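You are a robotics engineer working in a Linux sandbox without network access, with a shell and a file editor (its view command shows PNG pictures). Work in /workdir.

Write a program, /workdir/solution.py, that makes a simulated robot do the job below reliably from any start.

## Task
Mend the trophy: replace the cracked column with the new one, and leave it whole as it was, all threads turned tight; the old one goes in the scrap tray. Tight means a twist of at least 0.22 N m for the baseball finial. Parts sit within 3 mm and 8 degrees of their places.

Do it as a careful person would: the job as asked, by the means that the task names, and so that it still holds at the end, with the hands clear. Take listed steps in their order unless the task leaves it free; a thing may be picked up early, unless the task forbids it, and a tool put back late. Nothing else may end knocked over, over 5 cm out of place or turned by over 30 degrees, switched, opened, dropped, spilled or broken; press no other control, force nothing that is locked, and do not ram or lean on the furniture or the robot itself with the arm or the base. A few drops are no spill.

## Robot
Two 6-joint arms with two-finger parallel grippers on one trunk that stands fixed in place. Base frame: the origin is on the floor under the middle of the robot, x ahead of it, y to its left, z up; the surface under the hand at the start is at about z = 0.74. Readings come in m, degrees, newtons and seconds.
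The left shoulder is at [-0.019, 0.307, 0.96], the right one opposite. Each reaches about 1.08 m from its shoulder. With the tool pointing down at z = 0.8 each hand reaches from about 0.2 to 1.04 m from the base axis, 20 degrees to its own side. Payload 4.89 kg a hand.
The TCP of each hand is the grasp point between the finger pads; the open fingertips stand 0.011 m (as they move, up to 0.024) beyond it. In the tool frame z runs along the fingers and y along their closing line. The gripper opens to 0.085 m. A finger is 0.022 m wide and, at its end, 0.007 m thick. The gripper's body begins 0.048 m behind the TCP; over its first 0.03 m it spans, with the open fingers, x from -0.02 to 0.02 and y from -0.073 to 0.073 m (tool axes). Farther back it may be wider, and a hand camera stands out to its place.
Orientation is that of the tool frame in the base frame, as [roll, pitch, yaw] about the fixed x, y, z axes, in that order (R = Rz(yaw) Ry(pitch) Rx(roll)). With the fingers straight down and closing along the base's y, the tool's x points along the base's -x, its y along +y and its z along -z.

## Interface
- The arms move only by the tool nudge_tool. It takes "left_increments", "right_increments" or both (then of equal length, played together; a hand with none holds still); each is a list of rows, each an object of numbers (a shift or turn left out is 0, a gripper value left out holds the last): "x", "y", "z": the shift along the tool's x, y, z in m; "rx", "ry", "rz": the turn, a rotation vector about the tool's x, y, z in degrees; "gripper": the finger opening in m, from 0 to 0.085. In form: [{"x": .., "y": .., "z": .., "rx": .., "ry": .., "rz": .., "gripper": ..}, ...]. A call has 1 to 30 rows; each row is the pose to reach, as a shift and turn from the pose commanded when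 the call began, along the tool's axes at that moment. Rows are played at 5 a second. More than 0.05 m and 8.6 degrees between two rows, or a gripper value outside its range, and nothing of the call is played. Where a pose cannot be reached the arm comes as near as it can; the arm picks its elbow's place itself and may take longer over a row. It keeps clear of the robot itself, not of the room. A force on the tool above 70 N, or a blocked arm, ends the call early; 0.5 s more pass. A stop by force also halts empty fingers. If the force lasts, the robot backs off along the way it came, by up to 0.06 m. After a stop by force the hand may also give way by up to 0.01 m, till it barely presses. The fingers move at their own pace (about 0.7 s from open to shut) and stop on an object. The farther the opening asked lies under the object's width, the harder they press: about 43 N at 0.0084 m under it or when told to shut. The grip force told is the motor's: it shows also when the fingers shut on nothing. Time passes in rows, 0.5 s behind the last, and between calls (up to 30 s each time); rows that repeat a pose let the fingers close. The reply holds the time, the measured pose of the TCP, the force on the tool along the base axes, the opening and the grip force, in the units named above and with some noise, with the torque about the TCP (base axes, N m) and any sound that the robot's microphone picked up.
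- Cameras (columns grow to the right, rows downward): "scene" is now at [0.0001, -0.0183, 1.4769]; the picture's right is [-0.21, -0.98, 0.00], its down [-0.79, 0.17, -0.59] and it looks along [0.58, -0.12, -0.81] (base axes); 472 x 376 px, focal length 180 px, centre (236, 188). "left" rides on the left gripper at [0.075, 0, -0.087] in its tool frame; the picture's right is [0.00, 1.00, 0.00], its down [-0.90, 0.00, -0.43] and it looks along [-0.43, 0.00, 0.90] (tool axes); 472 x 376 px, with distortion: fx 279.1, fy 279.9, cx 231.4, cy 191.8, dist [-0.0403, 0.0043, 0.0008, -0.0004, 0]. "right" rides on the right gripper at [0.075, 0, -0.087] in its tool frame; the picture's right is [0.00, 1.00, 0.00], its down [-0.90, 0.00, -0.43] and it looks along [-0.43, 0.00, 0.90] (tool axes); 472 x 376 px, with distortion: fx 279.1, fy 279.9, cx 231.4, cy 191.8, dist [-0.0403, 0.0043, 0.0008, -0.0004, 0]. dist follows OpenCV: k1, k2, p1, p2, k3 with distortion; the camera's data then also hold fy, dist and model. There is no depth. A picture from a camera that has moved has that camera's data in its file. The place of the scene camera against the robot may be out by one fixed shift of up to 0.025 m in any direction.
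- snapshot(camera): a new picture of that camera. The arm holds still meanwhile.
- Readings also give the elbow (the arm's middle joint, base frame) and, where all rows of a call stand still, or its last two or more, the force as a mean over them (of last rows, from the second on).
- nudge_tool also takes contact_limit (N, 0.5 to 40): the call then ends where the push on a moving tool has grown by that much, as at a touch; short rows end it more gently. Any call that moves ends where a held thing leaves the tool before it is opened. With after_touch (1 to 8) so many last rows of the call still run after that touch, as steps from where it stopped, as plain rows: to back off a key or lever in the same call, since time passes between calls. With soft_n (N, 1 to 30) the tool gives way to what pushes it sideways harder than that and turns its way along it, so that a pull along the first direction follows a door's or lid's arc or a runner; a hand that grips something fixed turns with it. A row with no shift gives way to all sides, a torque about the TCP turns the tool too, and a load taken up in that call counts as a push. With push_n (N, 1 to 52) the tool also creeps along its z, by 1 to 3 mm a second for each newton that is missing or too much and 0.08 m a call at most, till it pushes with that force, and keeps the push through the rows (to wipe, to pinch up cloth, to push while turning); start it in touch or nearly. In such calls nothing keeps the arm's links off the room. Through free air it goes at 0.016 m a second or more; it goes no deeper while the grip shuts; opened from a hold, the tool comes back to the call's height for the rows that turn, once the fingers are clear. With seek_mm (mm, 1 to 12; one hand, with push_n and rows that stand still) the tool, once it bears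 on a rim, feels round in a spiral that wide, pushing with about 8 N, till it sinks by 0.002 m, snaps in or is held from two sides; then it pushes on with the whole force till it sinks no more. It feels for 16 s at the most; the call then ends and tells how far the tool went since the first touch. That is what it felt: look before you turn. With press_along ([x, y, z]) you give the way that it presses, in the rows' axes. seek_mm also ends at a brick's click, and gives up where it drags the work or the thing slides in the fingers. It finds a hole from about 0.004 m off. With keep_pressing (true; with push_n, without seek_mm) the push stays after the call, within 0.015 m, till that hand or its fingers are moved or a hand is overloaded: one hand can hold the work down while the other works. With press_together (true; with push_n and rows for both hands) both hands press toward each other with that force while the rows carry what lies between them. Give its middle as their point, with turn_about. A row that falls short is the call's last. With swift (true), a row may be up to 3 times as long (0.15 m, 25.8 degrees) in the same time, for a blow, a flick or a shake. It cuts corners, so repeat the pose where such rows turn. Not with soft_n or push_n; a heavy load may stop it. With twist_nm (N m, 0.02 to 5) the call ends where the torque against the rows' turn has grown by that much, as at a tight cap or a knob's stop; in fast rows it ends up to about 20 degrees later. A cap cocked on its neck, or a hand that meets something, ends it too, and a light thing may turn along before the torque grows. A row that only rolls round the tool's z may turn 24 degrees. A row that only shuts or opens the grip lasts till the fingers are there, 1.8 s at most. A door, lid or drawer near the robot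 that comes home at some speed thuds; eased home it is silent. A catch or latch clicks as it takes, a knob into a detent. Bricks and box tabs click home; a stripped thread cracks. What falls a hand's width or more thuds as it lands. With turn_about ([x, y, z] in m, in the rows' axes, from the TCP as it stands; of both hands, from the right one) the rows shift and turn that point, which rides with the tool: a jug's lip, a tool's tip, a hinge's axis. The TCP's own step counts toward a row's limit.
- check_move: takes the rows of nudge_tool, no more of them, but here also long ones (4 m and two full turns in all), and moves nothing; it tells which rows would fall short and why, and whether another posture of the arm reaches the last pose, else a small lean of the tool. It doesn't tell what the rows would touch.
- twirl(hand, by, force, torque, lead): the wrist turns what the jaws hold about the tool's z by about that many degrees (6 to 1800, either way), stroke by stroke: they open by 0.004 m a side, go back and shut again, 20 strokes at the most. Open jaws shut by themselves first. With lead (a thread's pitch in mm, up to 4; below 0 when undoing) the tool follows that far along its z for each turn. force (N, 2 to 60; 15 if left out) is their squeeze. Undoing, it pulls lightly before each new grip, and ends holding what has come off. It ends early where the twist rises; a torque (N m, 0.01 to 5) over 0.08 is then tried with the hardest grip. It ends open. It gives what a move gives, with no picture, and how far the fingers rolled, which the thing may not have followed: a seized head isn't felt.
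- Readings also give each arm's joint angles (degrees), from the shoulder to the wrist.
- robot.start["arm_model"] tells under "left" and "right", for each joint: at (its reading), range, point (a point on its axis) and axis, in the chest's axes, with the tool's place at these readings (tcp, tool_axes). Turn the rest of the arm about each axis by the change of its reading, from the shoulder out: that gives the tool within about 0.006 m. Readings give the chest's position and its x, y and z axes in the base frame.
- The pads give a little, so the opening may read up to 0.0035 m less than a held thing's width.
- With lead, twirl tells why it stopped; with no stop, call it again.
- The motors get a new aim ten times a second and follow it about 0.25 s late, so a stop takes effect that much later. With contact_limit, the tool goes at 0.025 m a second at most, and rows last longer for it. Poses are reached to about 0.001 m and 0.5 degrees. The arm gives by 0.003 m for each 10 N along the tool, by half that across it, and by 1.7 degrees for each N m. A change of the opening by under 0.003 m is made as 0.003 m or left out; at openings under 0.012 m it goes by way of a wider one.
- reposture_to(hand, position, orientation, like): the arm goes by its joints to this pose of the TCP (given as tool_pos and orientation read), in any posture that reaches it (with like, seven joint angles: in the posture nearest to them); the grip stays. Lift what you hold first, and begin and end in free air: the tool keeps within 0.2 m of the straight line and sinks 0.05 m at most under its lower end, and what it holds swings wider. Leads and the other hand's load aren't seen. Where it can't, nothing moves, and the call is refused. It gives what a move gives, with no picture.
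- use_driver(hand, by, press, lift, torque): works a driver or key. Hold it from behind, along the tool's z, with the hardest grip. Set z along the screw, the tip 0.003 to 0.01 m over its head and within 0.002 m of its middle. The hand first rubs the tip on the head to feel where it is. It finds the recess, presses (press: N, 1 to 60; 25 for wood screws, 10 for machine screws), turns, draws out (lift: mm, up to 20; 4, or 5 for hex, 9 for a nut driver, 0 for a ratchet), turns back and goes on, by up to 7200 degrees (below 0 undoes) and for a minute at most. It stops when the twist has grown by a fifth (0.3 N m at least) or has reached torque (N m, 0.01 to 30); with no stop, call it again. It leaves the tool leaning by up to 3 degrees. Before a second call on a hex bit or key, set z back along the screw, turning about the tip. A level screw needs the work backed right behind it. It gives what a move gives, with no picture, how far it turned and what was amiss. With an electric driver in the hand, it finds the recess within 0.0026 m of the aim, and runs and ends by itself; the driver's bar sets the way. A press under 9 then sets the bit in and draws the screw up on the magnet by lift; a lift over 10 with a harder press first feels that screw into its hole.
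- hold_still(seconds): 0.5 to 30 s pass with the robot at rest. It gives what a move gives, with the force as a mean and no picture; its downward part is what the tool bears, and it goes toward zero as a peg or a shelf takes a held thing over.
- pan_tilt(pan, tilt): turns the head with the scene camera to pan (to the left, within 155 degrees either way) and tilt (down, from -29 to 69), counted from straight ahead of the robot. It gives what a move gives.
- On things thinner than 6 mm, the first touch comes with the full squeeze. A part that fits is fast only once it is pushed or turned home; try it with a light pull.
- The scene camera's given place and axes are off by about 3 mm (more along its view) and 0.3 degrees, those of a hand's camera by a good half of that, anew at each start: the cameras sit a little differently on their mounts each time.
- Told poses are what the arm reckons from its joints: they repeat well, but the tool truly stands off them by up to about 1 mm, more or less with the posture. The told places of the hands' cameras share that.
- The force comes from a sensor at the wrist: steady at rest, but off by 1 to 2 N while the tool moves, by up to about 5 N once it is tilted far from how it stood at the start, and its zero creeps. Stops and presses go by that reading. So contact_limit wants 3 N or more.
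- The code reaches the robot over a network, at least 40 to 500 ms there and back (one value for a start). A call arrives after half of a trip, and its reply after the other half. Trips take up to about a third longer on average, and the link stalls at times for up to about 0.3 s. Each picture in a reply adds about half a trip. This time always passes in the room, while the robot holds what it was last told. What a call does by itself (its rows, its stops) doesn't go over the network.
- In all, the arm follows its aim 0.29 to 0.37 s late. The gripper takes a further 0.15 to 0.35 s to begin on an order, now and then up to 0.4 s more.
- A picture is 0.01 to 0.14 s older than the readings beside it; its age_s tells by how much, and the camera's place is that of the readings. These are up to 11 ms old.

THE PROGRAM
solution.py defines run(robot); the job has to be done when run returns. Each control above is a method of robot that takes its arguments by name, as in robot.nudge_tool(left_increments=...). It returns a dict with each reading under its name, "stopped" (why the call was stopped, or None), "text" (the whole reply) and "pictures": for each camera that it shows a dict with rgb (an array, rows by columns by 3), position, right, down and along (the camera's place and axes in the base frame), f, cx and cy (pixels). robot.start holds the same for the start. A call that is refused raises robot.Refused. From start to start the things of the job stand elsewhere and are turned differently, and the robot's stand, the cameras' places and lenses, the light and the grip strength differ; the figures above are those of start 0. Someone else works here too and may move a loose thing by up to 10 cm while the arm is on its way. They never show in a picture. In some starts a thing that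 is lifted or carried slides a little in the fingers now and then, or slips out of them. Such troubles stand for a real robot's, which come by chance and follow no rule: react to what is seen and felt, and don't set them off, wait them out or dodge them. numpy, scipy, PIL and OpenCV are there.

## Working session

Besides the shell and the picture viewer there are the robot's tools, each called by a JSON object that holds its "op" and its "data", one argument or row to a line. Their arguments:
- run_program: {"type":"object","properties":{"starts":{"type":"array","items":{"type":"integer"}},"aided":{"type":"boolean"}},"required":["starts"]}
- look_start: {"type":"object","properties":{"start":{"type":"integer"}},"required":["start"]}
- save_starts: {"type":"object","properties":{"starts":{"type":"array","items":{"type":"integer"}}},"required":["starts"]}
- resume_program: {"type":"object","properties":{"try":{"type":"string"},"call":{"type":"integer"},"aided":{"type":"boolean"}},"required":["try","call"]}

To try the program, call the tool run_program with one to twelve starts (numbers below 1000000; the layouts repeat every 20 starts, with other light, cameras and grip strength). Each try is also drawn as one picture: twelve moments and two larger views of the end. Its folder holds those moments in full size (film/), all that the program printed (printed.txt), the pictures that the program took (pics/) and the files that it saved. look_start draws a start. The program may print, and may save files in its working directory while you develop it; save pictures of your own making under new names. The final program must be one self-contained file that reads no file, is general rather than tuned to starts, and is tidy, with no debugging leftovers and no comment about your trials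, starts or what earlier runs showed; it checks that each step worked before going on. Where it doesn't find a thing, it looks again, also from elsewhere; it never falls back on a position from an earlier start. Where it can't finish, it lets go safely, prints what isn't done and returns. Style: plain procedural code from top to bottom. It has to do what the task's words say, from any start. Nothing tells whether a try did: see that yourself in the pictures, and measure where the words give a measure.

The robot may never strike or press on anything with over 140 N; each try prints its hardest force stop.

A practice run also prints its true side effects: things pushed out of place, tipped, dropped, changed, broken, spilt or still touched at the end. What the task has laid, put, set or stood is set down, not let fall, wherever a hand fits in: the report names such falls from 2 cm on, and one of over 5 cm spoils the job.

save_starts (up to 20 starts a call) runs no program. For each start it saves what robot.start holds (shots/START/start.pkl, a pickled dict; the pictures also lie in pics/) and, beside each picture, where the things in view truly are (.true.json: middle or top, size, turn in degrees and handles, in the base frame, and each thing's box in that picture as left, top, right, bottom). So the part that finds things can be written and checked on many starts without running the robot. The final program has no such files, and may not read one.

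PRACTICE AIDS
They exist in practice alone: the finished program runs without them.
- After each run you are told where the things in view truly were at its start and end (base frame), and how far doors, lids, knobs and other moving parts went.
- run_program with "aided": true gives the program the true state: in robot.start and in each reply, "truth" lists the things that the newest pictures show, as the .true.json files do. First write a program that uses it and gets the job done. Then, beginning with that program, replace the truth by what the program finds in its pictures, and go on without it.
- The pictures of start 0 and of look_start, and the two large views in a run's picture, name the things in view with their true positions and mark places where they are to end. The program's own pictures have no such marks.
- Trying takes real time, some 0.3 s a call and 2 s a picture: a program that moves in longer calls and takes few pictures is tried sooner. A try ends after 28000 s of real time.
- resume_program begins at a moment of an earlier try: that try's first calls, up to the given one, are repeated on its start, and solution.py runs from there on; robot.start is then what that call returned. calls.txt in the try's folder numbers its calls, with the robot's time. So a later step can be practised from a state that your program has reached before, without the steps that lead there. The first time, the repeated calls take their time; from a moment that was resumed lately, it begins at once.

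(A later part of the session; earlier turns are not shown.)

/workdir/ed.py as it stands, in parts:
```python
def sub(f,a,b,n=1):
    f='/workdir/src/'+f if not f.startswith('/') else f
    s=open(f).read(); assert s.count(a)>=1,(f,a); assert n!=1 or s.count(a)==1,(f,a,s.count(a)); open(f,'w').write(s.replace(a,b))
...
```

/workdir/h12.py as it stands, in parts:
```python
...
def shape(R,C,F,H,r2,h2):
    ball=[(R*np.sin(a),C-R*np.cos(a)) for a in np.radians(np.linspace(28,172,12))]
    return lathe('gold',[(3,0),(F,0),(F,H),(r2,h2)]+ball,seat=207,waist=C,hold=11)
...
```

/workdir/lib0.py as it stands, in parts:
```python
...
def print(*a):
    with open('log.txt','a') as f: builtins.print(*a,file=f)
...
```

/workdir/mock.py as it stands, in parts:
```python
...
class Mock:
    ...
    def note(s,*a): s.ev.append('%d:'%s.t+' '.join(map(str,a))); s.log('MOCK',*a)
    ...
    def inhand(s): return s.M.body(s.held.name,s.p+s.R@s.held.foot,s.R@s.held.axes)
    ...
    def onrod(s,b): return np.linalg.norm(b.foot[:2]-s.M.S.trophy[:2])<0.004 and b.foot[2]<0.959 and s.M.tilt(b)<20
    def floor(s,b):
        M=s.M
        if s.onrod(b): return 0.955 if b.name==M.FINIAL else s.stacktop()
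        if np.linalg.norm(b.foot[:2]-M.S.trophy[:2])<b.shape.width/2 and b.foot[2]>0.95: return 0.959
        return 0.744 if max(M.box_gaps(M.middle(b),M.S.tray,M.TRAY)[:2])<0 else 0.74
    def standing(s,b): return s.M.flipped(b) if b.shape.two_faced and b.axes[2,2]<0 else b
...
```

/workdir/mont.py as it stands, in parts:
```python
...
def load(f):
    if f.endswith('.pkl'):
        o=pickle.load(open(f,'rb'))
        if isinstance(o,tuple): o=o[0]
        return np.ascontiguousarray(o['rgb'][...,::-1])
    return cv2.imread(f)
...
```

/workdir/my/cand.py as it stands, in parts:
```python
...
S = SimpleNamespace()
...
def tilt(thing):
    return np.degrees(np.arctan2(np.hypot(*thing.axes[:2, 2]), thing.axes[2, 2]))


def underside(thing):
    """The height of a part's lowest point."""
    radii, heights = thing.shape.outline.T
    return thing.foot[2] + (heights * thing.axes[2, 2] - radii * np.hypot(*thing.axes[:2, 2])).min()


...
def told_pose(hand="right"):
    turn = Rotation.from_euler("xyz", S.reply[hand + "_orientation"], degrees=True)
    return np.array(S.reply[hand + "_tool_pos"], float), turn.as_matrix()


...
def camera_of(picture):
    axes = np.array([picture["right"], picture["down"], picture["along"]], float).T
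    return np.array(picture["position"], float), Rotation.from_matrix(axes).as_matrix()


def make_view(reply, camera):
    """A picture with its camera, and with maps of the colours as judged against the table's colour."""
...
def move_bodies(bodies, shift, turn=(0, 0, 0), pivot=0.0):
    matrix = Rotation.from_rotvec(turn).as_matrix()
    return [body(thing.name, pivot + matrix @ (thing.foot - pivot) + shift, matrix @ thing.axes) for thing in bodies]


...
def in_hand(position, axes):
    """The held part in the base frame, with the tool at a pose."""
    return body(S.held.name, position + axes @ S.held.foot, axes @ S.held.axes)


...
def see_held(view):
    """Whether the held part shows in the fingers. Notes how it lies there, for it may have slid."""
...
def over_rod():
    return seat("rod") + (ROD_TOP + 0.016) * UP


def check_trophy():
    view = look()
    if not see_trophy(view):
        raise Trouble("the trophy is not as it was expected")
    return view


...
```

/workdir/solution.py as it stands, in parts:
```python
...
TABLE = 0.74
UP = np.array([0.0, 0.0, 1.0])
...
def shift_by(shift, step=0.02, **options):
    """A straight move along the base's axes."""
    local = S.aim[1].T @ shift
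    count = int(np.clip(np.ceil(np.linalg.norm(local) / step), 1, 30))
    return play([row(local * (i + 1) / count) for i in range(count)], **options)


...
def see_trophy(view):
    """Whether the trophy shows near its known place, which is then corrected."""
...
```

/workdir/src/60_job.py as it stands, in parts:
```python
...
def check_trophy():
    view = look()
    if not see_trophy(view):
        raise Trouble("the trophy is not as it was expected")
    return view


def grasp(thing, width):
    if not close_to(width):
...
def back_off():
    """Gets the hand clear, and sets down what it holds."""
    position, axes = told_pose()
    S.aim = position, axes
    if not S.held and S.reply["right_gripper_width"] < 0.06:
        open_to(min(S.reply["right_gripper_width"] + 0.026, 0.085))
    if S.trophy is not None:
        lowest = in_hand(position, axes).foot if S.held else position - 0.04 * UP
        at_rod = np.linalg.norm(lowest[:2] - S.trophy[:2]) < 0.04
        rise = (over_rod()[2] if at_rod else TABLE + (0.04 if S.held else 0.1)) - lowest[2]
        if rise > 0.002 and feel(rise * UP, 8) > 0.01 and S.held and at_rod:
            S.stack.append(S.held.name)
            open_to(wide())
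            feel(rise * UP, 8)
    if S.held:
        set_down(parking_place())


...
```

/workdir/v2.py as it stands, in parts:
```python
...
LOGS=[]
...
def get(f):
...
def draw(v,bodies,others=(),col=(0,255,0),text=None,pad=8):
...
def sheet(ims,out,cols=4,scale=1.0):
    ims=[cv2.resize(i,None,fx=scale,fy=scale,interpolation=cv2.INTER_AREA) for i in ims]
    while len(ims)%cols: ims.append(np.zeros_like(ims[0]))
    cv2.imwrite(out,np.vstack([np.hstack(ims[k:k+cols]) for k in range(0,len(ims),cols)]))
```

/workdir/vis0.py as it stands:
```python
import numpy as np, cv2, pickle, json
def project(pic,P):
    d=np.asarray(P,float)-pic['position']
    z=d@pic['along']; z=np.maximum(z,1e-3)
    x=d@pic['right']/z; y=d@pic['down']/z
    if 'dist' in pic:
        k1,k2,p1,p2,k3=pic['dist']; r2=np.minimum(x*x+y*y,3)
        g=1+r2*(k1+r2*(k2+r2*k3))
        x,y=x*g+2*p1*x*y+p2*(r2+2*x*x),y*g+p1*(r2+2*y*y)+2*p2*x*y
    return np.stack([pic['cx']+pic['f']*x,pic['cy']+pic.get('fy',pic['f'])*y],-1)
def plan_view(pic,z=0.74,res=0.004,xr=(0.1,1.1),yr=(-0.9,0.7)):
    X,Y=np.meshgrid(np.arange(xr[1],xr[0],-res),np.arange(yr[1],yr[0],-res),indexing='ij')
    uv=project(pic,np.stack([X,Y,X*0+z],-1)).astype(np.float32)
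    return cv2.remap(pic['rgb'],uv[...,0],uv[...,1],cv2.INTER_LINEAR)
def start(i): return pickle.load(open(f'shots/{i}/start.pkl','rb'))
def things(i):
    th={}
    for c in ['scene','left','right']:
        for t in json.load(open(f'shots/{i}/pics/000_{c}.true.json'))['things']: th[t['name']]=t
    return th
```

View /workdir/my/b.png

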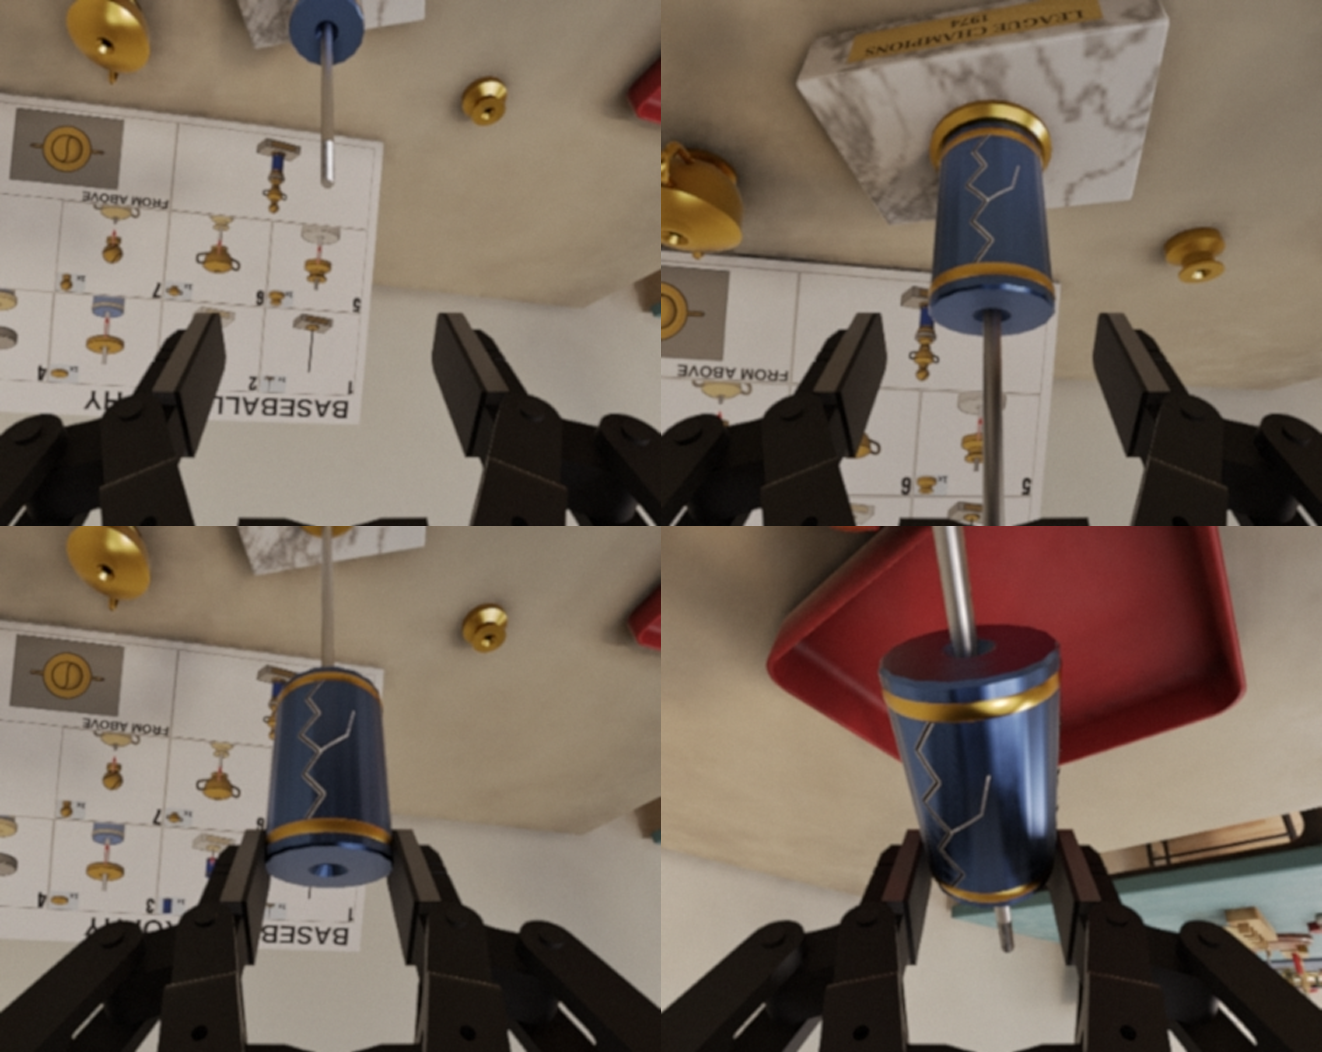

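```bash
cd /workdir; cat v2.py; cat b.sh fin.sh mk.sh; ls runs/017_start47/*take_off*; ls runs | tail -30
```

```text
"""loader for runs made by the full program (state pickled with each picture)"""
import numpy as np,cv2,pickle,glob,sys,re,os,time,copy
exec(''.join(open(f'/workdir/src/{n}.py').read() for n in ('10_head','20_kin','30_move','40_see','45_fit','50_find','55_grip')))
LOGS=[]
def LOG(*a): LOGS.append(a)
TN={'trophy urn':URN,'baseball finial':FINIAL}
_tab={}
def get(f):
    pic,T,st=pickle.load(open(f,'rb'))
    vars(S).clear(); vars(S).update(st); S.blocked=st.get('blocked',[])
    d=os.path.dirname(f); cam='right' if '_right_' in f else 'scene'
    if 'table' not in st:
        if d not in _tab:
            p,_,s2=pickle.load(open(sorted(glob.glob(d+'/*_scene_*.pkl'))[0],'rb')); _tab[d]=find_table(make_view({'pictures':{'scene':p}},'scene'))
        S.table=_tab[d]
    v=make_view(dict(st['reply'],pictures={cam:pic}),cam); v.rgb=pic['rgb']; v.f=f; v.T={TN.get(t['name'],t['name']):t for t in T or []}
    return v
def draw(v,bodies,others=(),col=(0,255,0),text=None,pad=8):
    p,a,o=lines(v,bodies,others)
    if len(p)==0: return np.zeros((460,460,3),np.uint8)
    px=project(v,p); lo,hi=px.min(0),px.max(0); c=(lo+hi)/2; h=(hi-lo).max()/2+pad
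    k=460/(2*h); M=np.array([[-k,0,230+k*c[0]],[0,-k,230+k*c[1]]])
    im=cv2.warpAffine(np.ascontiguousarray(v.rgb[...,::-1]).astype(np.uint8),M,(460,460),flags=cv2.INTER_CUBIC)
    for q,oo in zip(px@M[:,:2].T+M[:,2],o): cv2.circle(im,(int(round(q[0])),int(round(q[1]))),1,col if oo>=0 else (255,255,0),-1)
    cv2.putText(im,v.f.split('/')[-2][4:]+'/'+v.f.split('/')[-1][:14]+' '+(text or ''),(3,12),0,0.45,(255,255,255),1)
    return im
def sheet(ims,out,cols=4,scale=1.0):
    ims=[cv2.resize(i,None,fx=scale,fy=scale,interpolation=cv2.INTER_AREA) for i in ims]
    while len(ims)%cols: ims.append(np.zeros_like(ims[0]))
    cv2.imwrite(out,np.vstack([np.hstack(ims[k:k+cols]) for k in range(0,len(ims),cols)]))
#!/bin/bash
cd /workdir && ./build.sh src/10_head.py src/20_kin.py src/30_move.py src/40_see.py src/45_fit.py src/50_find.py src/55_grip.py src/60_job.py src/90_dev.py "$@"
#!/bin/bash
# final build: no logging hooks
cd /workdir && cat src/10_head.py src/20_kin.py src/30_move.py src/40_see.py src/45_fit.py src/50_find.py src/55_grip.py src/60_job.py | grep -v '^ *LOG\(_PLAY\|_LOOK\)\?(' > ${1:-solution.py}
python3 -m py_compile ${1:-solution.py} && wc -l ${1:-solution.py}
#!/bin/bash
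# mk.sh slip move starts...
export OMP_NUM_THREADS=1 OPENBLAS_NUM_THREADS=1; a=$1; b=$2; shift; shift
printf "%s\n" "$@" | xargs -P2 -n1 python3 /workdir/mock.py $a $b 2>&1
runs/017_start47/012_take_off.check_trophy_right_none.pkl
runs/017_start47/013_take_off.check_trophy_right_none.pkl
runs/017_start47/014_take_off.check_trophy_right_none.pkl
runs/017_start47/015_clear_away.take_off_right_urn.pkl
runs/017_start47/018_take_off.check_trophy_right_none.pkl
runs/017_start47/019_take_off.check_trophy_right_none.pkl
runs/017_start47/020_clear_away.take_off_right_cup-riser.pkl
runs/017_start47/023_take_off.check_trophy_right_none.pkl
runs/017_start47/024_take_off.check_trophy_right_none.pkl
runs/017_start47/025_clear_away.take_off_right_marble-disc.pkl
runs/017_start47/028_take_off.check_trophy_right_none.pkl
runs/017_start47/029_take_off.check_trophy_right_none.pkl
runs/017_start47/030_clear_away.take_off_right_column-ring.pkl
runs/017_start47/034_take_off.check_trophy_right_none.pkl
runs/017_start47/035_take_off.check_trophy_right_none.pkl
runs/017_start47/036_scrap.take_off_right_cracked-column.pkl
runs/017_start47/076_take_off.check_trophy_right_none.pkl
runs/017_start47/077_take_off.check_trophy_right_none.pkl
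runs/017_start47/078_take_off.check_trophy_right_none.pkl
runs/017_start47/079_clear_away.take_off_right_urn.pkl
026_start404
026_start405
026_start406
026_start408
026_start409
026_start411
026_start412
026_start415
026_start417
026_start419
027_start401
027_start404
027_start405
027_start411
027_start412
027_start415
027_start417
027_start419
028_start500
028_start501
028_start502
028_start503
028_start504
028_start505
028_start506
028_start507
028_start508
028_start509
028_start510
028_start511
```

```bash
cd /workdir; cat src/40_see.py; cat mock.py
```

```text
# ---------------------------------------------------------------- pictures

def project(view, points):
    """Pixels at which points of the base frame show."""
    local = (points - view.position) @ view.axes
    xy = local[..., :2] / np.maximum(local[..., 2:], 1e-3)
    x, y = xy[..., 0], xy[..., 1]
    k1, k2, p1, p2, k3 = view.dist
    r2 = np.minimum(x * x + y * y, 3.0)
    gain = 1 + r2 * (k1 + r2 * (k2 + r2 * k3))
    bent = [x * gain + 2 * p1 * x * y + p2 * (r2 + 2 * x * x), y * gain + p1 * (r2 + 2 * y * y) + 2 * p2 * x * y]
    return np.stack(bent, -1) * view.focal + view.centre


def sample(image, pixels):
    shape = pixels.shape[:-1]
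    count = int(np.prod(shape))
    at = np.zeros((-(-count // 512) * 512, 2), np.float32)
    at[:count] = np.clip(pixels.reshape(-1, 2), -9, 9999)
    values = cv2.remap(image, at.reshape(-1, 512, 2), None, cv2.INTER_LINEAR)
    return values.reshape((-1,) + image.shape[2:])[:count].reshape(shape + image.shape[2:])


def ramp(values, low, high):
    return np.clip((values - low) / (high - low), 0, 1).astype(np.float32)


def table_grid(step):
    """Points on the table's top; before its place is known, on the part that is always ahead of the robot."""
    low, high = ((0.3, -0.65), (0.8, 0.4)) if S.table is None else (S.table - TOP / 2, S.table + TOP / 2)
    x, y = np.meshgrid(np.arange(low[0], high[0], step), np.arange(low[1], high[1], step), indexing="ij")
    return np.stack([x, y, np.full_like(x, TABLE)], -1)


def remount(view, change):
    view.position = view.position + view.axes @ change[:3]
    view.axes = view.axes @ Rotation.from_rotvec(change[3:]).as_matrix()


def camera_of(picture):
    axes = np.array([picture["right"], picture["down"], picture["along"]], float).T
    return np.array(picture["position"], float), Rotation.from_matrix(axes).as_matrix()


def make_view(reply, camera):
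    """A picture with its camera, and with maps of the colours as judged against the table's colour."""
    picture = reply["pictures"][camera]
    position, axes = camera_of(picture)
    view = SimpleNamespace(
        position=position, axes=axes, focal=np.array([picture["f"], picture.get("fy", picture["f"])]),
        centre=np.array([picture["cx"], picture["cy"]]), dist=np.array(picture.get("dist", np.zeros(5)), float),
        size=np.array(picture["rgb"].shape[1::-1]), tool=None)
    if camera == "right":
        view.tool = np.array(reply["right_tool_pos"]), axes @ S.camera[1].T
        view.opening = reply["right_gripper_width"]
        view.position = view.tool[0] + view.tool[1] @ S.camera[0]
        remount(view, S.mounting)
    blurred = cv2.GaussianBlur(picture["rgb"].astype(np.float32), (0, 0), 0.8)
    r, g, b = np.moveaxis(blurred, -1, 0)
    view.smooth = np.dstack([blurred.mean(-1), 0.8 * (r - b), r - g])
    r, g, b = np.moveaxis(np.log(blurred + 8), -1, 0)
    tones = np.dstack([r - b, r - g, (r + g + b) / 3])
    if camera not in S.table_tone:
        top = table_grid(0.015)
        top = top if S.table is None else top[(distance(top, ["table"]) > 0.08) & (inland(top) > 0.06)]
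        seen = sample(tones, project(view, top)).reshape(-1, 3)
        seen = seen[seen[:, 2] > 0] if seen.any() else tones.reshape(-1, 3)
        S.table_tone[camera] = np.median(seen[seen[:, 2] > np.percentile(seen[:, 2], 80) - 0.5], axis=0)
    warm, rosy, light = np.moveaxis(tones - S.table_tone[camera], -1, 0)
    red = ramp(rosy - 0.5 * warm, 0.15, 0.35) * ramp(warm, 0.1, 0.3)
    gold = ramp(warm, 0.2, 0.5) * (1 - red)
    view.maps = {
        "red": red,
        "gold": gold,
        "blue": ramp(-warm, 0.35, 0.7),
        "deep blue": ramp(-warm, 0.95, 1.15),
        "dark": ramp(-light - 0.8 * warm - 0.3 * rosy, 0.45, 0.75) * (1 - gold),
        "white": ramp(-warm, 0.03, 0.15) * ramp(warm, -0.55, -0.35) * ramp(light, -0.8, -0.5),
        "table": ramp(-np.abs(warm), -0.16, -0.10) * ramp(-np.abs(rosy), -0.10, -0.06) * ramp(light, -0.7, -0.5)}
    return view


def look(camera="right"):
    reply = S.robot.snapshot(camera=camera)
    LOG_LOOK(camera, reply)
    return make_view({**S.reply, **reply}, camera)


def match(view, template, xs, ys, yaws):
    """The place (x, y, yaw) where a template of coloured points fits best, and how well."""
    x, y = np.meshgrid(xs, ys, indexing="ij")
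    origins = np.stack([x, y, np.full_like(x, TABLE)], -1).reshape(-1, 1, 3)
    best = None, -np.inf
    for yaw in yaws:
        score = sum(weight * sample(view.maps[colour], project(view, origins + points @ turned(yaw).T)).mean(-1)
                    for colour, weight, points in template)
        if score.max() > best[1]:
            best = np.append(origins[score.argmax(), 0, :2], yaw), score.max()
    return best


def match_near(view, template, place, radius, turn):
    steps = np.linspace(-1, 1, 9)
    return match(view, template, place[0] + radius * steps, place[1] + radius * steps,
                 place[2] + turn * steps if turn else place[2:])


def find_leaflet(view):
    def rim(margin):
        low = [(u, margin) for u in np.linspace(-0.19, 0.19, 11)]
        sides = [(s * (LEAFLET[0] / 2 - margin), v) for s in (-1, 1) for v in np.linspace(0.02, 0.12, 4)]
        u, v = np.array(low + sides).T
        return np.stack([u, -LEAFLET[1] / 2 + 0.59 * v, 0.81 * v], -1)
    def template(margin):
        return [("white", 1, rim(margin)), ("table", 0.5, rim(-margin)), ("white", -0.5, rim(-margin))]
    place, _ = match(view, template(0.025), np.arange(0.45, 1.05, 0.02), np.arange(-0.7, 0.5, 0.025),
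                     np.arange(-135, -44, 9))
    place, _ = match_near(view, template(0.012), place, 0.03, 9)
    place, score = match_near(view, template(0.006), place, 0.012, 4)
    return place if score > 0.6 else None


def find_tray(view):
    def template(margin):
        inner, outer = [rectangle(*(TRAY[:2] + 2 * m), 0.02) for m in (-margin, margin)]
        return [("red", 1, inner), ("red", -1, outer)]
    grid = table_grid(0.02)
    redness = cv2.blur(sample(view.maps["red"], project(view, grid + 0.02 * UP)), (6, 6))
    x, y, _ = grid.reshape(-1, 3)[redness.argmax()]
    results = []
    for yaw in (0.0, 45.0, 90.0, 135.0):
        place = x, y, yaw
        for margin, radius, turn in ((0.02, 0.04, 20), (0.01, 0.016, 12), (0.006, 0.006, 6)):
            place, score = match_near(view, template(margin), place, radius, turn)
        results.append((score, place))
    score, place = max(results, key=lambda result: result[0])
    return place if score > 0.5 else None


def find_trophy(view):
    upper = np.vstack([circle(0.012, h, 4) for h in (0.18, 0.195, 0.215, 0.238)])
    slab = np.vstack([circle(0.035, BASE[2], 6), circle(0.045, BASE[2], 6)])
    template = [("gold", 1, upper), ("white", 0.7, slab), ("dark", 0.3, circle(0.01, 0.07, 4)),
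                ("gold", -0.5, circle(0.06, 0.235, 8))]
    place, _ = match(view, template, np.arange(0.25, 0.9, 0.012), np.arange(-0.7, 0.5, 0.012), [0.0])
    def outline(margin):
        inner, outer = [rectangle(*(BASE[:2] + 2 * m), 0.025, 7) for m in (-margin, margin)]
        return template + [("white", 1.5, inner), ("white", -1.5, outer)]
    place, _ = match_near(view, outline(0.012), place, 0.016, 80)
    place, _ = match_near(view, outline(0.008), place, 0.008, 16)
    return place if match_near(view, template, place, 0.0, 0)[1] > 0.9 else None


def find_table(view):
    """The place of the table's top, by its near and left edges."""
    def template(margin):
        near = np.array([(-TOP[0] / 2, y, 0) for y in np.linspace(-0.3, 0.6, 24)])
        left = np.array([(x, TOP[1] / 2, 0) for x in np.linspace(-0.32, -0.02, 12)])
        return [("table", side, edge + side * margin * flat(inward))
                for edge, inward in ((near, 0), (left, -90)) for side in (1, -1)]
    place, _ = match(view, template(0.02), np.arange(0.45, 0.8, 0.015), np.arange(-0.45, 0.2, 0.015), [0.0])
    place, score = match_near(view, template(0.008), place, 0.02, 0)
    return place if score > 0.8 else None
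"""kinematic mock with a painter renderer and chance troubles"""
import sys,os,copy,numpy as np,pickle,importlib.util,time,cv2,traceback,io,contextlib
from types import SimpleNamespace as NS
from scipy.spatial.transform import Rotation as Rot
import vis0
def load():
    spec=importlib.util.spec_from_file_location('sol','/workdir/solution.py'); M=importlib.util.module_from_spec(spec); spec.loader.exec_module(M); return M
COL={'gold':(205,160,60),'dark':(62,72,92),'blue':(35,55,130),'white':(215,218,228),None:(120,120,125)}
def lathe_quads(shape,n=28):
    o=shape.outline; a=np.arange(n+1)*2*np.pi/n; Q=[];dark=[]
    for k,((r0,z0),(r1,z1)) in enumerate(zip(o,o[1:])):
        m=max(1,int(abs(z1-z0)/0.008))
        for j in range(m):
            ra,rb=r0+(r1-r0)*j/m,r0+(r1-r0)*(j+1)/m; za,zb=z0+(z1-z0)*j/m,z0+(z1-z0)*(j+1)/m
            P=lambda r,z,a:np.stack([r*np.cos(a),r*np.sin(a),z+0*a],-1)
            Q.append(np.stack([P(ra,za,a[:-1]),P(ra,za,a[1:]),P(rb,zb,a[1:]),P(rb,zb,a[:-1])],1))
            dark+=[0.55 if min(r0,r1)==0 else (0.6 if shape.colour in('dark','blue') and 0.004<abs(z1-z0)<0.005 else 1)]*n
    return np.vstack(Q),np.array(dark)
def box_quads(lo,hi,cell=0.012):
    Q=[]
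    for ax in range(3):
        u,v=(ax+1)%3,(ax+2)%3
        us,vs=[np.linspace(lo[k],hi[k],int((hi[k]-lo[k])/cell)+2) for k in (u,v)]
        for side,w in ((-1,lo[ax]),(1,hi[ax])):
            for u0,u1 in zip(us,us[1:]):
                for v0,v1 in zip(vs,vs[1:]):
                    q=np.zeros((4,3)); q[:,ax]=w; q[:,u]=[u0,u1,u1,u0]; q[:,v]=[v0,v0,v1,v1]; Q.append(q[::side])
    return np.array(Q)
class Mock:
    class Refused(Exception): pass
    def __init__(s,i,seed,slip,move):
        s.M=M=load(); s.rng=np.random.default_rng(seed); s.slip,s.move=slip,move
        s.start=dict(vis0.start(i)); th=vis0.things(i)
        s.r={k:v for k,v in s.start.items() if k not in('pictures',)}
        s.p=np.array(s.r['right_tool_pos']); s.R=Rot.from_euler('xyz',s.r['right_orientation'],degrees=True).as_matrix()
        s.w=0.085; s.held=None; s.t=0; s.out=0.0; s.ev=[]; s.pics=0; s.calls=0; s.tight=True; s.mingap=1; s.minroom=1
        W=M.S; W.arm=M.measure_arm(s.start); W.unscrewed=0; W.held=None
        b=th['trophy base']; W.trophy=np.array([*b['centre'][:2],b['yaw']]); W.stack=[M.OLD,M.RING,M.DISC,M.RISER,M.URN,M.FINIAL]; s.urnyaw=b['yaw']
        W.table=W.leaflet=W.tray=None; W.loose={}; W.table_tone={}; W.mounting=np.zeros(6)
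        v=M.make_view(s.start,'scene'); W.table=M.find_table(v); W.leaflet=M.find_leaflet(v); W.tray=M.find_tray(v)
        c=th['new column']['centre'] if 'new column' in th else NEWAT[i]
        W.loose={M.NEW:M.body(M.NEW,[c[0],c[1],0.74])}
        pos,ax=M.camera_of(s.start['pictures']['right']); s.cam=s.R.T@(pos-s.p),s.R.T@ax
        s.mount=np.r_[s.rng.normal(0,0.001,3),s.rng.normal(0,0.002,3)]; s.sceneoff=s.rng.normal(0,0.006,3)
        s.mesh={n:lathe_quads(sh) for n,sh in M.SHAPES.items()}
        H=[]
        for half in np.split(M.HANDLES,2):
            for a,b2 in zip(half,half[1:]):
                for t in (0,.33,.67): q=a+t*(b2-a); H.append(box_quads(q-0.002,q+0.002))
        H=np.vstack(H); s.mesh[M.URN]=(np.vstack([s.mesh[M.URN][0],H]),np.r_[s.mesh[M.URN][1],np.ones(len(H))])
        s.base=box_quads([-.065,-.045,0],[.065,.045,.032],0.006)
        s.tray=np.vstack([box_quads([-.07,-.085,0],[.07,.085,.004],0.008)]+[box_quads([x-.002,-.085,0],[x+.002,.085,.03]) for x in(-.068,.068)]+[box_quads([-.07,y-.002,0],[.07,y+.002,.03]) for y in(-.083,.083)])
        s.pic0=s.start['pictures']; s.start['pictures']={c:s.render(c) for c in('scene','right')}
    def note(s,*a): s.ev.append('%d:'%s.t+' '.join(map(str,a))); s.log('MOCK',*a)
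    def log(s,*a):
        with open('log.txt','a') as f: print(*a,file=f)
    def bodies(s):
        M=s.M; B=M.trophy_bodies()+list(M.S.loose.values())
        for b in B:
            if b.name==M.URN and M.URN in M.S.stack: b.axes=M.turned(s.urnyaw)
        return B+([s.inhand()] if s.held else [])
    def inhand(s): return s.M.body(s.held.name,s.p+s.R@s.held.foot,s.R@s.held.axes)
    def render(s,cam):
        M=s.M; W=M.S; pic=dict(s.pic0[cam])
        if cam=='right':
            ax=s.R@s.cam[1]; pic.update(position=s.p+s.R@s.cam[0],right=ax[:,0],down=ax[:,1],along=ax[:,2])
        pos,ax=M.camera_of(pic)
        v=NS(position=pos,axes=ax,focal=np.array([pic['f'],pic.get('fy',pic['f'])]),centre=np.array([pic['cx'],pic['cy']]),dist=np.array(pic.get('dist',np.zeros(5))))
        if cam=='right': M.remount(v,s.mount)
        else: v.position=v.position+s.sceneoff
        K=3; im=np.zeros((376*K,472*K,3),np.uint8); im[:]=(150,105,50)
        def paint(Q,C,sort=True,shade=True):
            n=M.unit(np.cross(Q[:,2]-Q[:,0],Q[:,3]-Q[:,1])); c=Q.mean(1); d=v.position-c; z=(Q-v.position)@v.axes[:,2]
            px=M.project(v,Q); keep=((n*d).sum(1)>0)&(z.min(1)>0.015)&(np.abs(px-[236,188]).max(-1).min(1)<330)&(np.abs(px).max((1,2))<900)
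            if shade: C=C*(0.55+0.35*np.maximum(n@M.unit(np.array([-.3,.2,.9])),0)+0.15*np.maximum((n*M.unit(d)).sum(1),0))[:,None]
            idx=np.flatnonzero(keep); idx=idx[np.argsort(-np.linalg.norm(d[idx],axis=1))]
            P=np.round(((px+0.5)*K-0.5)*16).astype(np.int32); C=np.clip(C,0,255).astype(int).tolist()
            for k in idx: cv2.fillConvexPoly(im,P[k],C[k],cv2.LINE_8,4)
        if not hasattr(s,'tab'):
            g=M.table_grid(0.02).reshape(-1,3)+[0.01,0.01,0]
            s.tab=g[:,None]+0.0101*np.array([[-1,-1,0],[1,-1,0],[1,1,0],[-1,1,0]])
        paint(s.tab,np.tile((150.,145,135),(len(s.tab),1)),shade=False)
        Q=[];C=[]
        def add(q,foot,axes,col,dark=None): Q.append(foot+q@axes.T); C.append(np.outer(np.ones(len(q)) if dark is None else dark,col))
        for b in s.bodies():
            if b.shape is None: add(s.base,b.foot,b.axes,COL['white'])
            else: add(s.mesh[b.name][0],b.foot,b.axes,(62,72,92) if b.name==M.OLD else COL[b.shape.colour],s.mesh[b.name][1])
        add(s.tray,np.r_[W.tray[:2],.74],M.turned(W.tray[2]),(170,38,38))
        if W.leaflet is not None:
            A=M.turned(W.leaflet[2]); add(box_quads([-.21,0,-.002],[.21,.327,0],0.02),np.r_[W.leaflet[:2],.74]-A[:,1]*M.LEAFLET[1]/2,A@Rot.from_euler('x',54,degrees=True).as_matrix(),(235,238,250))
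        tip=M.finger_reach(s.w)
        for y0,y1 in((s.w/2,s.w/2+.007),(-s.w/2-.007,-s.w/2)): add(box_quads([-.011,y0,tip-.05],[.011,y1,tip],0.006),s.p,s.R,(40,40,42))
        paint(np.vstack(Q),np.vstack(C))
        im=cv2.GaussianBlur(cv2.resize(im,(472,376),interpolation=cv2.INTER_AREA).astype(np.float32),(0,0),0.6)
        pic['rgb']=np.clip(im+s.rng.normal(0,1.5,im.shape),0,255).astype(np.uint8); return pic
    def snapshot(s,camera):
        s.pics+=1; s.t+=0.4; return dict(s.r,pictures={camera:s.render(camera)})
    def pan_tilt(s,**k): return dict(s.r)
    def stacktop(s):
        M=s.M; return 0.74+0.037+sum(M.SHAPES[n].height for n in M.S.stack)
    def onrod(s,b): return np.linalg.norm(b.foot[:2]-s.M.S.trophy[:2])<0.004 and b.foot[2]<0.959 and s.M.tilt(b)<20
    def floor(s,b):
        M=s.M
        if s.onrod(b): return 0.955 if b.name==M.FINIAL else s.stacktop()
        if np.linalg.norm(b.foot[:2]-M.S.trophy[:2])<b.shape.width/2 and b.foot[2]>0.95: return 0.959
        return 0.744 if max(M.box_gaps(M.middle(b),M.S.tray,M.TRAY)[:2])<0 else 0.74
    def standing(s,b): return s.M.flipped(b) if b.shape.two_faced and b.axes[2,2]<0 else b
    def lay(s,name,xy,tip,yaw):
        M=s.M; b=M.body(name,np.zeros(3),M.turned(yaw)@Rot.from_euler('y',tip,degrees=True).as_matrix())
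        b.foot+=[*(xy-M.middle(b)[:2]),0]; b.foot[2]+=(0.744 if max(M.box_gaps(M.middle(b),M.S.tray,M.TRAY)[:2])<0 else 0.74)-M.underside(b); M.S.loose[name]=b
    def spot(s,name,near,r):
        M=s.M
        for k in range(500):
            xy=near[:2]+s.rng.uniform(-1,1,2)*r*(1+k/100)/1.42
            if M.distance(np.r_[xy,0.75],['table',name])>0.032 and M.inland(np.r_[xy,0.75])>0.04: return xy
    LIE={'new column':[0,90,90],'cracked column':[0,90,90],'column ring':[0],'marble disc':[0],'cup riser':[0,105,180],'urn':[0,65,120],'finial':[0,82,82]}
    def release(s,fall=False):
        M=s.M; W=M.S; b=s.standing(s.inhand()); s.held=None; n=b.name
        if s.onrod(b):
            W.stack.append(n); gap=b.foot[2]-s.stacktop()+b.shape.height
            if n==M.URN: s.urnyaw=M.bearing(b.axes[:,0])
            if n==M.FINIAL: W.unscrewed=0.008; s.tight=False
            elif gap>0.003: s.note('let fall on rod',n,round(gap,4))
        elif fall: s.lay(n,s.spot(n,b.foot,0.06),s.rng.choice(s.LIE[n]),s.rng.uniform(0,360)); s.note('landed',n,M.middle(W.loose[n]).round(3),round(M.tilt(W.loose[n])))
        else:
            gap=M.underside(b)-s.floor(b)
            if gap>0.003: s.note('let fall',n,round(gap,4))
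            t=M.tilt(b); up=t<25
            if not up: s.note('set down tilted',n,round(t))
            s.lay(n,M.middle(b)[:2],0 if up else min([x for x in s.LIE[n] if x] or [0],key=lambda x:abs(x-t)),M.bearing(b.axes[:,0 if up else 2]))
    def grip(s,w):
        M=s.M; W=M.S
        if s.held and w>s.w+0.003: s.release()
        s.fin=False
        if s.held: return
        if w<s.w:
            for b in s.bodies():
                if b.name not in s.LIE: continue
                pts=np.vstack([M.circle(r,h,48) for r,h in zip(b.shape.radii[::3],b.shape.heights[::3])]); L=(b.foot+pts@b.axes.T-s.p)@s.R
                L=L[(np.abs(L[:,0])<0.011)&(L[:,2]<M.finger_reach(w+0.01))&(L[:,2]>-0.03)]
                if len(L) and np.abs(L[:,1]).max()<s.w/2+0.002 and np.ptp(L[:,1])>w and (b.name in W.loose or b.name==W.stack[-1]):
                    s.w=np.ptp(L[:,1])-0.002; off=(L[:,1].max()+L[:,1].min())/2
                    if abs(off)>0.003: s.note('off-centre grip',b.name,round(off,4))
                    if b.name==M.FINIAL and b.name in W.stack and W.unscrewed<0.0079: s.fin=True; return
                    s.held=M.body(b.name,s.R.T@(b.foot-s.p)-[0,off,0],s.R.T@b.axes)
                    W.loose.pop(b.name) if b.name in W.loose else W.stack.pop(); return
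        s.w=w
    fin=False
    def nudge_tool(s,right_increments=None,left_increments=None,**kw):
        M=s.M; W=M.S; stop=None; rows=right_increments or []; assert len(rows)<=30; s.calls+=1
        p0,R0=s.p,s.R; F=[0,0,0]; T=[0,0,0]
        if s.fin and not hasattr(s,'z0'): s.z0=0
        for r in rows:
            p=p0+R0@[r['x'],r['y'],r['z']]; R=R0@Rot.from_rotvec([r['rx'],r['ry'],r['rz']],degrees=True).as_matrix()
            rv=Rot.from_matrix(s.R.T@R).as_rotvec(degrees=True); d=np.linalg.norm(p-s.p)
            if d>0.05 or not(np.linalg.norm(rv)<=8.6 or (abs(rv[2])<=24 and np.hypot(*rv[:2])<0.1 and d<0.001)): s.note('REFUSED',d,rv); raise s.Refused('row')
            s.t+=max(0.2,d/0.025 if 'contact_limit' in kw else 0)
            a=s.p; s.R=R; n=int(d/0.0005)+1 if 'contact_limit' in kw else 1
            for k in range(1,n+1):
                q=s.p; s.p=a+(p-a)*k/n; down=s.p[2]<q[2]-1e-6
                if s.held and down:
                    b=s.standing(s.inhand())
                    if M.underside(b)<s.floor(b)-0.0015:
                        stop='force'; 
                        if 'contact_limit' not in kw: s.note('RAM with',b.name)
                if down and not s.fin and M.FINIAL in W.stack and np.linalg.norm(s.p[:2]-W.trophy[:2])<0.005 and s.p[2]-M.finger_reach(s.w)<0.942: stop='force'
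                if stop: break
            if s.held and s.held.name==M.FINIAL and s.onrod(s.inhand()) and rv[2]>1 and s.inhand().foot[2]<0.9555:
                s.release(); s.fin=True; W.unscrewed=0.00789
            if s.fin:
                W.unscrewed=W.unscrewed-rv[2]/360*0.00125
                if rv[2]<0 and W.unscrewed<0.0001: T=[0,0,0.4]
                if W.unscrewed<=0: W.unscrewed=0; T=[0,0,0.45]; s.tight=True; stop='twist' if 'twist_nm' in kw else None
                elif W.unscrewed>=0.008:
                    W.unscrewed=0.008; s.w+=0.01; s.grip(s.w-0.02)
                elif r['z']<-0.001 and not rv[2]: F=[0,0,-4]
            pose=M.pose_of(s.p,s.R); room,roll,_=M.arm_at(pose); s.minroom=min(s.minroom,room)
            if not(abs(roll)<175 and abs(roll-s.r['right_joint angles'][6])<60): s.note('ROLL',round(float(roll)),round(s.r['right_joint angles'][6]))
            s.r['right_joint angles']=[0]*6+[float(roll)]
            if 'gripper' in r: s.grip(r['gripper'])
            near=[b.name for b in W.loose.values() if np.linalg.norm(M.middle(b)-s.p)<0.045]+['trophy']*bool(np.linalg.norm(s.p[:2]-W.trophy[:2])<0.035)
            W.held=s.held; g=M.clearance(pose,s.w,near+['table']*bool(s.held),loaded=bool(s.held)); W.held=None
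            if g<s.mingap: s.mingap=g; s.where=round(s.t)
            if s.held and d>0.002 and not stop:
                if s.rng.random()<s.slip: s.note('SLIP',s.held.name); s.release(True); s.w=max(s.w-0.01,0)
                elif s.rng.random()<s.slip*3 and not s.onrod(s.inhand()):
                    b=M.move_bodies([s.held],s.rng.normal(0,0.0015,3)*[1,0,1],[0,s.rng.normal(0,0.04),0],M.middle(s.held))[0]; s.held=b; s.log('MOCK slide')
            if d>0.01 and W.loose and s.rng.random()<s.move:
                n=s.rng.choice(list(W.loose)); b=W.loose[n]
                if np.linalg.norm(M.middle(b)-s.p)>0.1 and n!=M.OLD: s.lay(n,s.spot(n,b.foot,0.1),M.tilt(b),M.bearing(b.axes[:,0])+s.rng.normal(0,15)); s.note('MOVED',n,(M.middle(W.loose[n])-M.middle(b)).round(3))
            if stop: break
        s.t+=0.8
        s.r.update({'right_tool_pos':s.p.tolist(),'right_orientation':Rot.from_matrix(s.R).as_euler('xyz',degrees=True).tolist(),'right_gripper_width':float(s.w),'stopped':stop,'clock':round(s.t,1),'right_mean force':F,'right_force':F,'right_wrist_torque':T,'text':''})
        return dict(s.r)
NEWAT={}
if __name__=='__main__':
    slip,move=float(sys.argv[1]),float(sys.argv[2])
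    for i in map(int,sys.argv[3:]):
        os.chdir('/workdir'); m=Mock(i%20,i,slip,move); P=load(); M=m.M
        os.system(f'rm -rf /tmp/mock/{i}'); os.makedirs(f'/tmp/mock/{i}'); os.chdir(f'/tmp/mock/{i}'); t=time.process_time(); out=io.StringIO()
        try:
            with contextlib.redirect_stdout(out): P.run(m)
        except Exception: print(i,traceback.format_exc()[-900:])
        W=M.S; ok=W.stack==[M.NEW,M.RING,M.DISC,M.RISER,M.URN,M.FINIAL] and W.unscrewed==0 and m.tight and abs(M.wrap(m.urnyaw-W.trophy[2],180))<6 and abs(M.underside(W.loose[M.OLD])-0.744)<1e-3
        print(i,'OK' if ok else 'FAIL','sim',round(m.t),'calls',m.calls,'pics',m.pics,'cpu',round(time.process_time()-t),'room',round(m.minroom,3),'gap',round(m.mingap,3),m.where,'|','; '.join(m.ev)[:600],'|',out.getvalue().replace('\n',' ').replace('The trophy is mended, and the cracked column is in the scrap tray.','done').replace('Mishap: the ','')[:600],flush=True)
```

```bash
cd /workdir; cat > h20.py <<'E'
from v2 import *
import json
ref=get('runs/017_start47/036_scrap.take_off_right_cracked-column.pkl'); held=copy.deepcopy(S.held); cam=S.camera
print('nominal held',held.foot*1000, held.axes[:,2])
def view_of(f,opening):
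    j=json.load(open(f+'.json')); j['rgb']=cv2.imread(f+'.png')[...,::-1].copy()
    p,a=camera_of(j); A=a@cam[1].T; P=p-A@cam[0]
    v=make_view({'pictures':{'right':j},'right_tool_pos':P,'right_gripper_width':opening},'right'); v.rgb=j['rgb']; v.f=f+'/x'; return v
S.mounting=np.zeros(6); S.table_tone={}; S.loose={}; S.leaflet=S.tray=None
v0=view_of('runs/028_start500/pics/004_right',0.085)
v=view_of('runs/028_start500/pics/211_right',0.040)
S.held=copy.deepcopy(held)
print('tool',v.tool[0],'nominal foot',in_hand(*v.tool).foot)
a=draw(v,[in_hand(*v.tool)])
print(see_held(v),LOGS[-3:]); t=in_hand(*v.tool); print('seen foot',t.foot,'tilt',tilt(t),'underside',underside(t), 'held',S.held.foot*1000)
b=draw(v,[t])
r=get('runs/017_start47/036_scrap.take_off_right_cracked-column.pkl'); c=draw(r,[in_hand(*r.tool)])
sheet([a,b,c],'my/a.png',3)
E
python3 h20.py
```

```text
nominal held [26.42233907  0.41403257 55.0311248 ] [-0.57643232 -0.00285237 -0.81713992]
tool [ 0.49193675 -0.1812959   1.03522856] nominal foot [ 0.50130302 -0.17844401  0.97497181]
False [('see_held', 'cracked column', array([-1.03322619,  1.07332885,  2.06228121]), array([-0.26454307,  8.01202784,  0.15864838]), np.float32(0.44076562)), ('see_held', 'cracked column', array([12.27997544,  1.19115217, 13.98121023]), array([-0.39946951,  0.64508359,  0.27954468]), np.float32(0.5764275)), ('see_held', 'cracked column', array([ 9.15894315,  0.16678613, 17.71274085]), array([ 3.38429739e-01, -5.32050122e+01, -5.30160911e-02]), np.float32(0.544657))]
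seen foot [ 0.50130302 -0.17844401  0.97497181] tilt 0.4110437823513977 underside 0.974828331045634 held [26.42233907  0.41403257 55.0311248 ]
```

View /workdir/my/a.png

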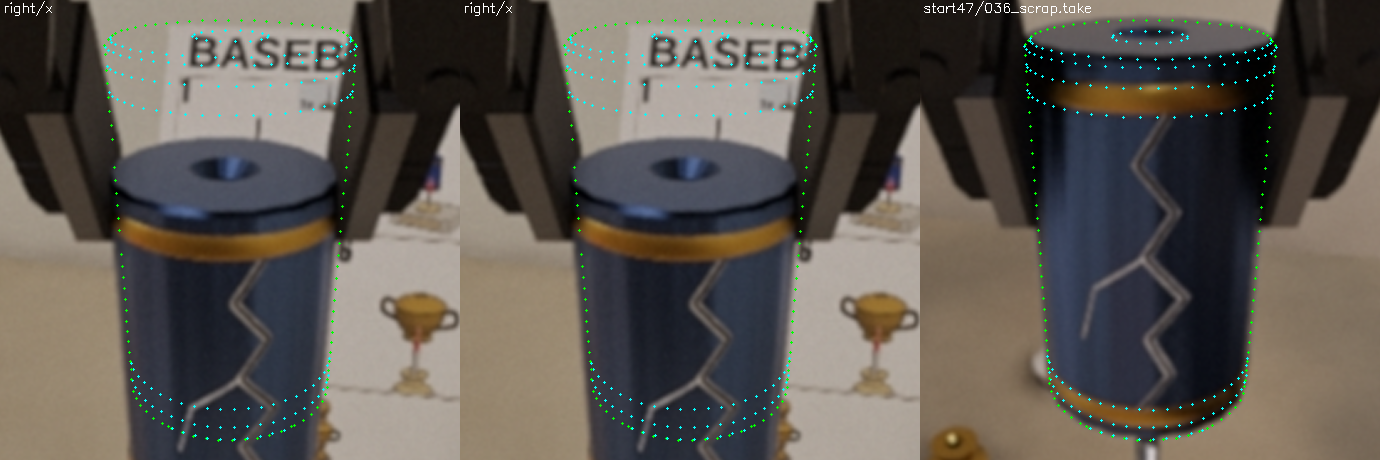

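```bash
cd /workdir; cat ed.py; python3 - <<'E'
from ed import *
sub('60_job','''def check_trophy():
''','''def rise_off_rod():
    """How far the held part has to rise to be clear of the rod, even if it has slid down in the fingers."""
    return over_rod()[2] + max(S.held.shape.height / 2 - 0.01, 0) - underside(in_hand(*told_pose()))


def check_trophy():
''')
E
grep -n "rise_off_rod" -r src
```

```text
def sub(f,a,b,n=1):
    f='/workdir/src/'+f if not f.startswith('/') else f
    s=open(f).read(); assert s.count(a)>=1,(f,a); assert n!=1 or s.count(a)==1,(f,a,s.count(a)); open(f,'w').write(s.replace(a,b))
def func(f,name,text):
    """replaces a top-level function"""
    import re
    f='/workdir/src/'+f; s=open(f).read()
    m=re.search(r'^def '+name+r'\(.*?(?=^def |^# -----|\Z)',s,re.S|re.M); assert m,(f,name)
    tail=m.group(0)[len(m.group(0).rstrip('\n')):]
    open(f,'w').write(s[:m.start()]+(text.strip('\n')+tail if text else '')+s[m.end():])Traceback (most recent call last):
  File "<stdin>", line 2, in <module>
  File "/workdir/ed.py", line 3, in sub
    s=open(f).read(); assert s.count(a)>=1,(f,a); assert n!=1 or s.count(a)==1,(f,a,s.count(a)); open(f,'w').write(s.replace(a,b))
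      ~~~~^^^
FileNotFoundError: [Errno 2] No such file or directory: '/workdir/src/60_job'
```

```bash
cd /workdir; python3 - <<'E'
from ed import *
sub('60_job.py','''def check_trophy():
''','''def rise_off_rod():
    """How far the held part has to rise to be clear of the rod, even if it has slid down in the fingers."""
    return over_rod()[2] + max(S.held.shape.height / 2 - 0.01, 0) - underside(in_hand(*told_pose()))


def check_trophy():
''')
sub('60_job.py','''    see_trophy(view)
    see_held(view)

''','''    see_trophy(view)
    see_held(view)
    if rise_off_rod() > 0.004:
        shift_by(rise_off_rod() * UP)

''')
sub('60_job.py','''        rise = (over_rod()[2] if at_rod else TABLE + (0.04 if S.held else 0.1)) - lowest[2]
''','''        rise = (over_rod()[2] if at_rod else TABLE + (0.04 if S.held else 0.1)) - lowest[2]
        rise = rise_off_rod() if S.held and at_rod else rise
''')
E
./b.sh; python3 lint.py solution.py; time ./mk.sh 0 0 512 513 514 515
```

```text
1823 solution.py
unused top ['_copy', 'run']
lathe shadows {'seat'}
S attrs never read set()
512 OK sim 683 calls 297 pics 75 cpu 45 room 0.001 gap 0.003 244 |  | done 
513 OK sim 676 calls 299 pics 75 cpu 48 room -0.007 gap 0.003 237 |  | done 
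514 OK sim 674 calls 296 pics 75 cpu 44 room 0.008 gap 0.003 234 |  | done 
515 OK sim 676 calls 298 pics 75 cpu 49 room 0.029 gap 0.003 234 |  | done 
real	1m41.385s
user	3m9.219s
sys	0m0.682s
```

```bash
cd /workdir; python3 - <<'E'
from ed import *
sub('/workdir/mock.py','''            if s.held and d>0.002 and not stop:
''','''            if s.held:
                b=s.standing(s.inhand()); off=np.linalg.norm(b.foot[:2]-W.trophy[:2])
                if getattr(s,'was',False) and off>0.006 and M.underside(b)<0.959: s.note('DRAG',b.name)
                elif 0.006<off<b.shape.width/2+0.003 and 0.9<M.underside(b)<0.958: s.note('GRAZE',b.name)
                s.was=s.onrod(b)
                if 'column' in b.name and 'ring' not in b.name and d>0.002 and not stop and s.rng.random()<float(os.environ.get('BIG',0)) and getattr(s,'slid',None) is not s.held:
                    k=min(s.rng.uniform(0.012,0.03),M.underside(b)-s.floor(b))
                    if k>0.01: s.held=s.slid=M.move_bodies([s.held],s.R.T@[0,0,-k])[0]; s.note('BIGSLIDE',b.name,round(k,3),'on rod' if s.was else '')
            else: s.was=False
            if s.held and d>0.002 and not stop:
''')
E
time BIG=0.02 ./mk.sh 0 0 516 517 518 519 520 521 522 523
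```

```text
516 OK sim 664 calls 296 pics 76 cpu 54 room 0.026 gap 0.003 235 | 325:BIGSLIDE cracked column 0.013  | done 
517 OK sim 724 calls 319 pics 84 cpu 74 room 0.032 gap 0.003 233 | 365:BIGSLIDE new column 0.03 on rod | new column does not go down the rod. done 
518 OK sim 676 calls 299 pics 75 cpu 70 room 0.028 gap 0.003 237 | 321:BIGSLIDE cracked column 0.029 ; 351:BIGSLIDE new column 0.014  | done 
519 OK sim 669 calls 295 pics 75 cpu 55 room 0.016 gap 0.003 233 | 310:BIGSLIDE cracked column 0.013 on rod; 348:BIGSLIDE new column 0.019  | done 
520 OK sim 692 calls 299 pics 75 cpu 50 room -0.013 gap 0.003 235 | 327:BIGSLIDE cracked column 0.015 on rod | done 
521 OK sim 675 calls 297 pics 75 cpu 57 room -0.011 gap 0.003 235 | 318:BIGSLIDE cracked column 0.016 on rod; 359:BIGSLIDE new column 0.026  | done 
522 OK sim 688 calls 302 pics 79 cpu 50 room 0.022 gap 0.003 241 | 361:BIGSLIDE new column 0.016  | done 
523 OK sim 680 calls 299 pics 76 cpu 43 room -0.01 gap 0.003 230 | 357:BIGSLIDE new column 0.013  | done 
real	3m56.801s
user	7m37.345s
sys	0m1.276s
```

```bash
cd /workdir; ./fin.sh; python3 lint.py solution.py; awk 'length>120' solution.py | wc -l; diff old/sol_028.py solution.py; cp solution.py old/sol_029.py
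```

```text
1766 solution.py
unused top ['run']
lathe shadows {'seat'}
S attrs never read set()
0
1281a1282,1286
> def rise_off_rod():
>     """How far the held part has to rise to be clear of the rod, even if it has slid down in the fingers."""
>     return over_rod()[2] + max(S.held.shape.height / 2 - 0.01, 0) - underside(in_hand(*told_pose()))
> 
> 
1406a1412,1413
>     if rise_off_rod() > 0.004:
>         shift_by(rise_off_rod() * UP)
1671a1679
>         rise = rise_off_rod() if S.held and at_rod else rise
```

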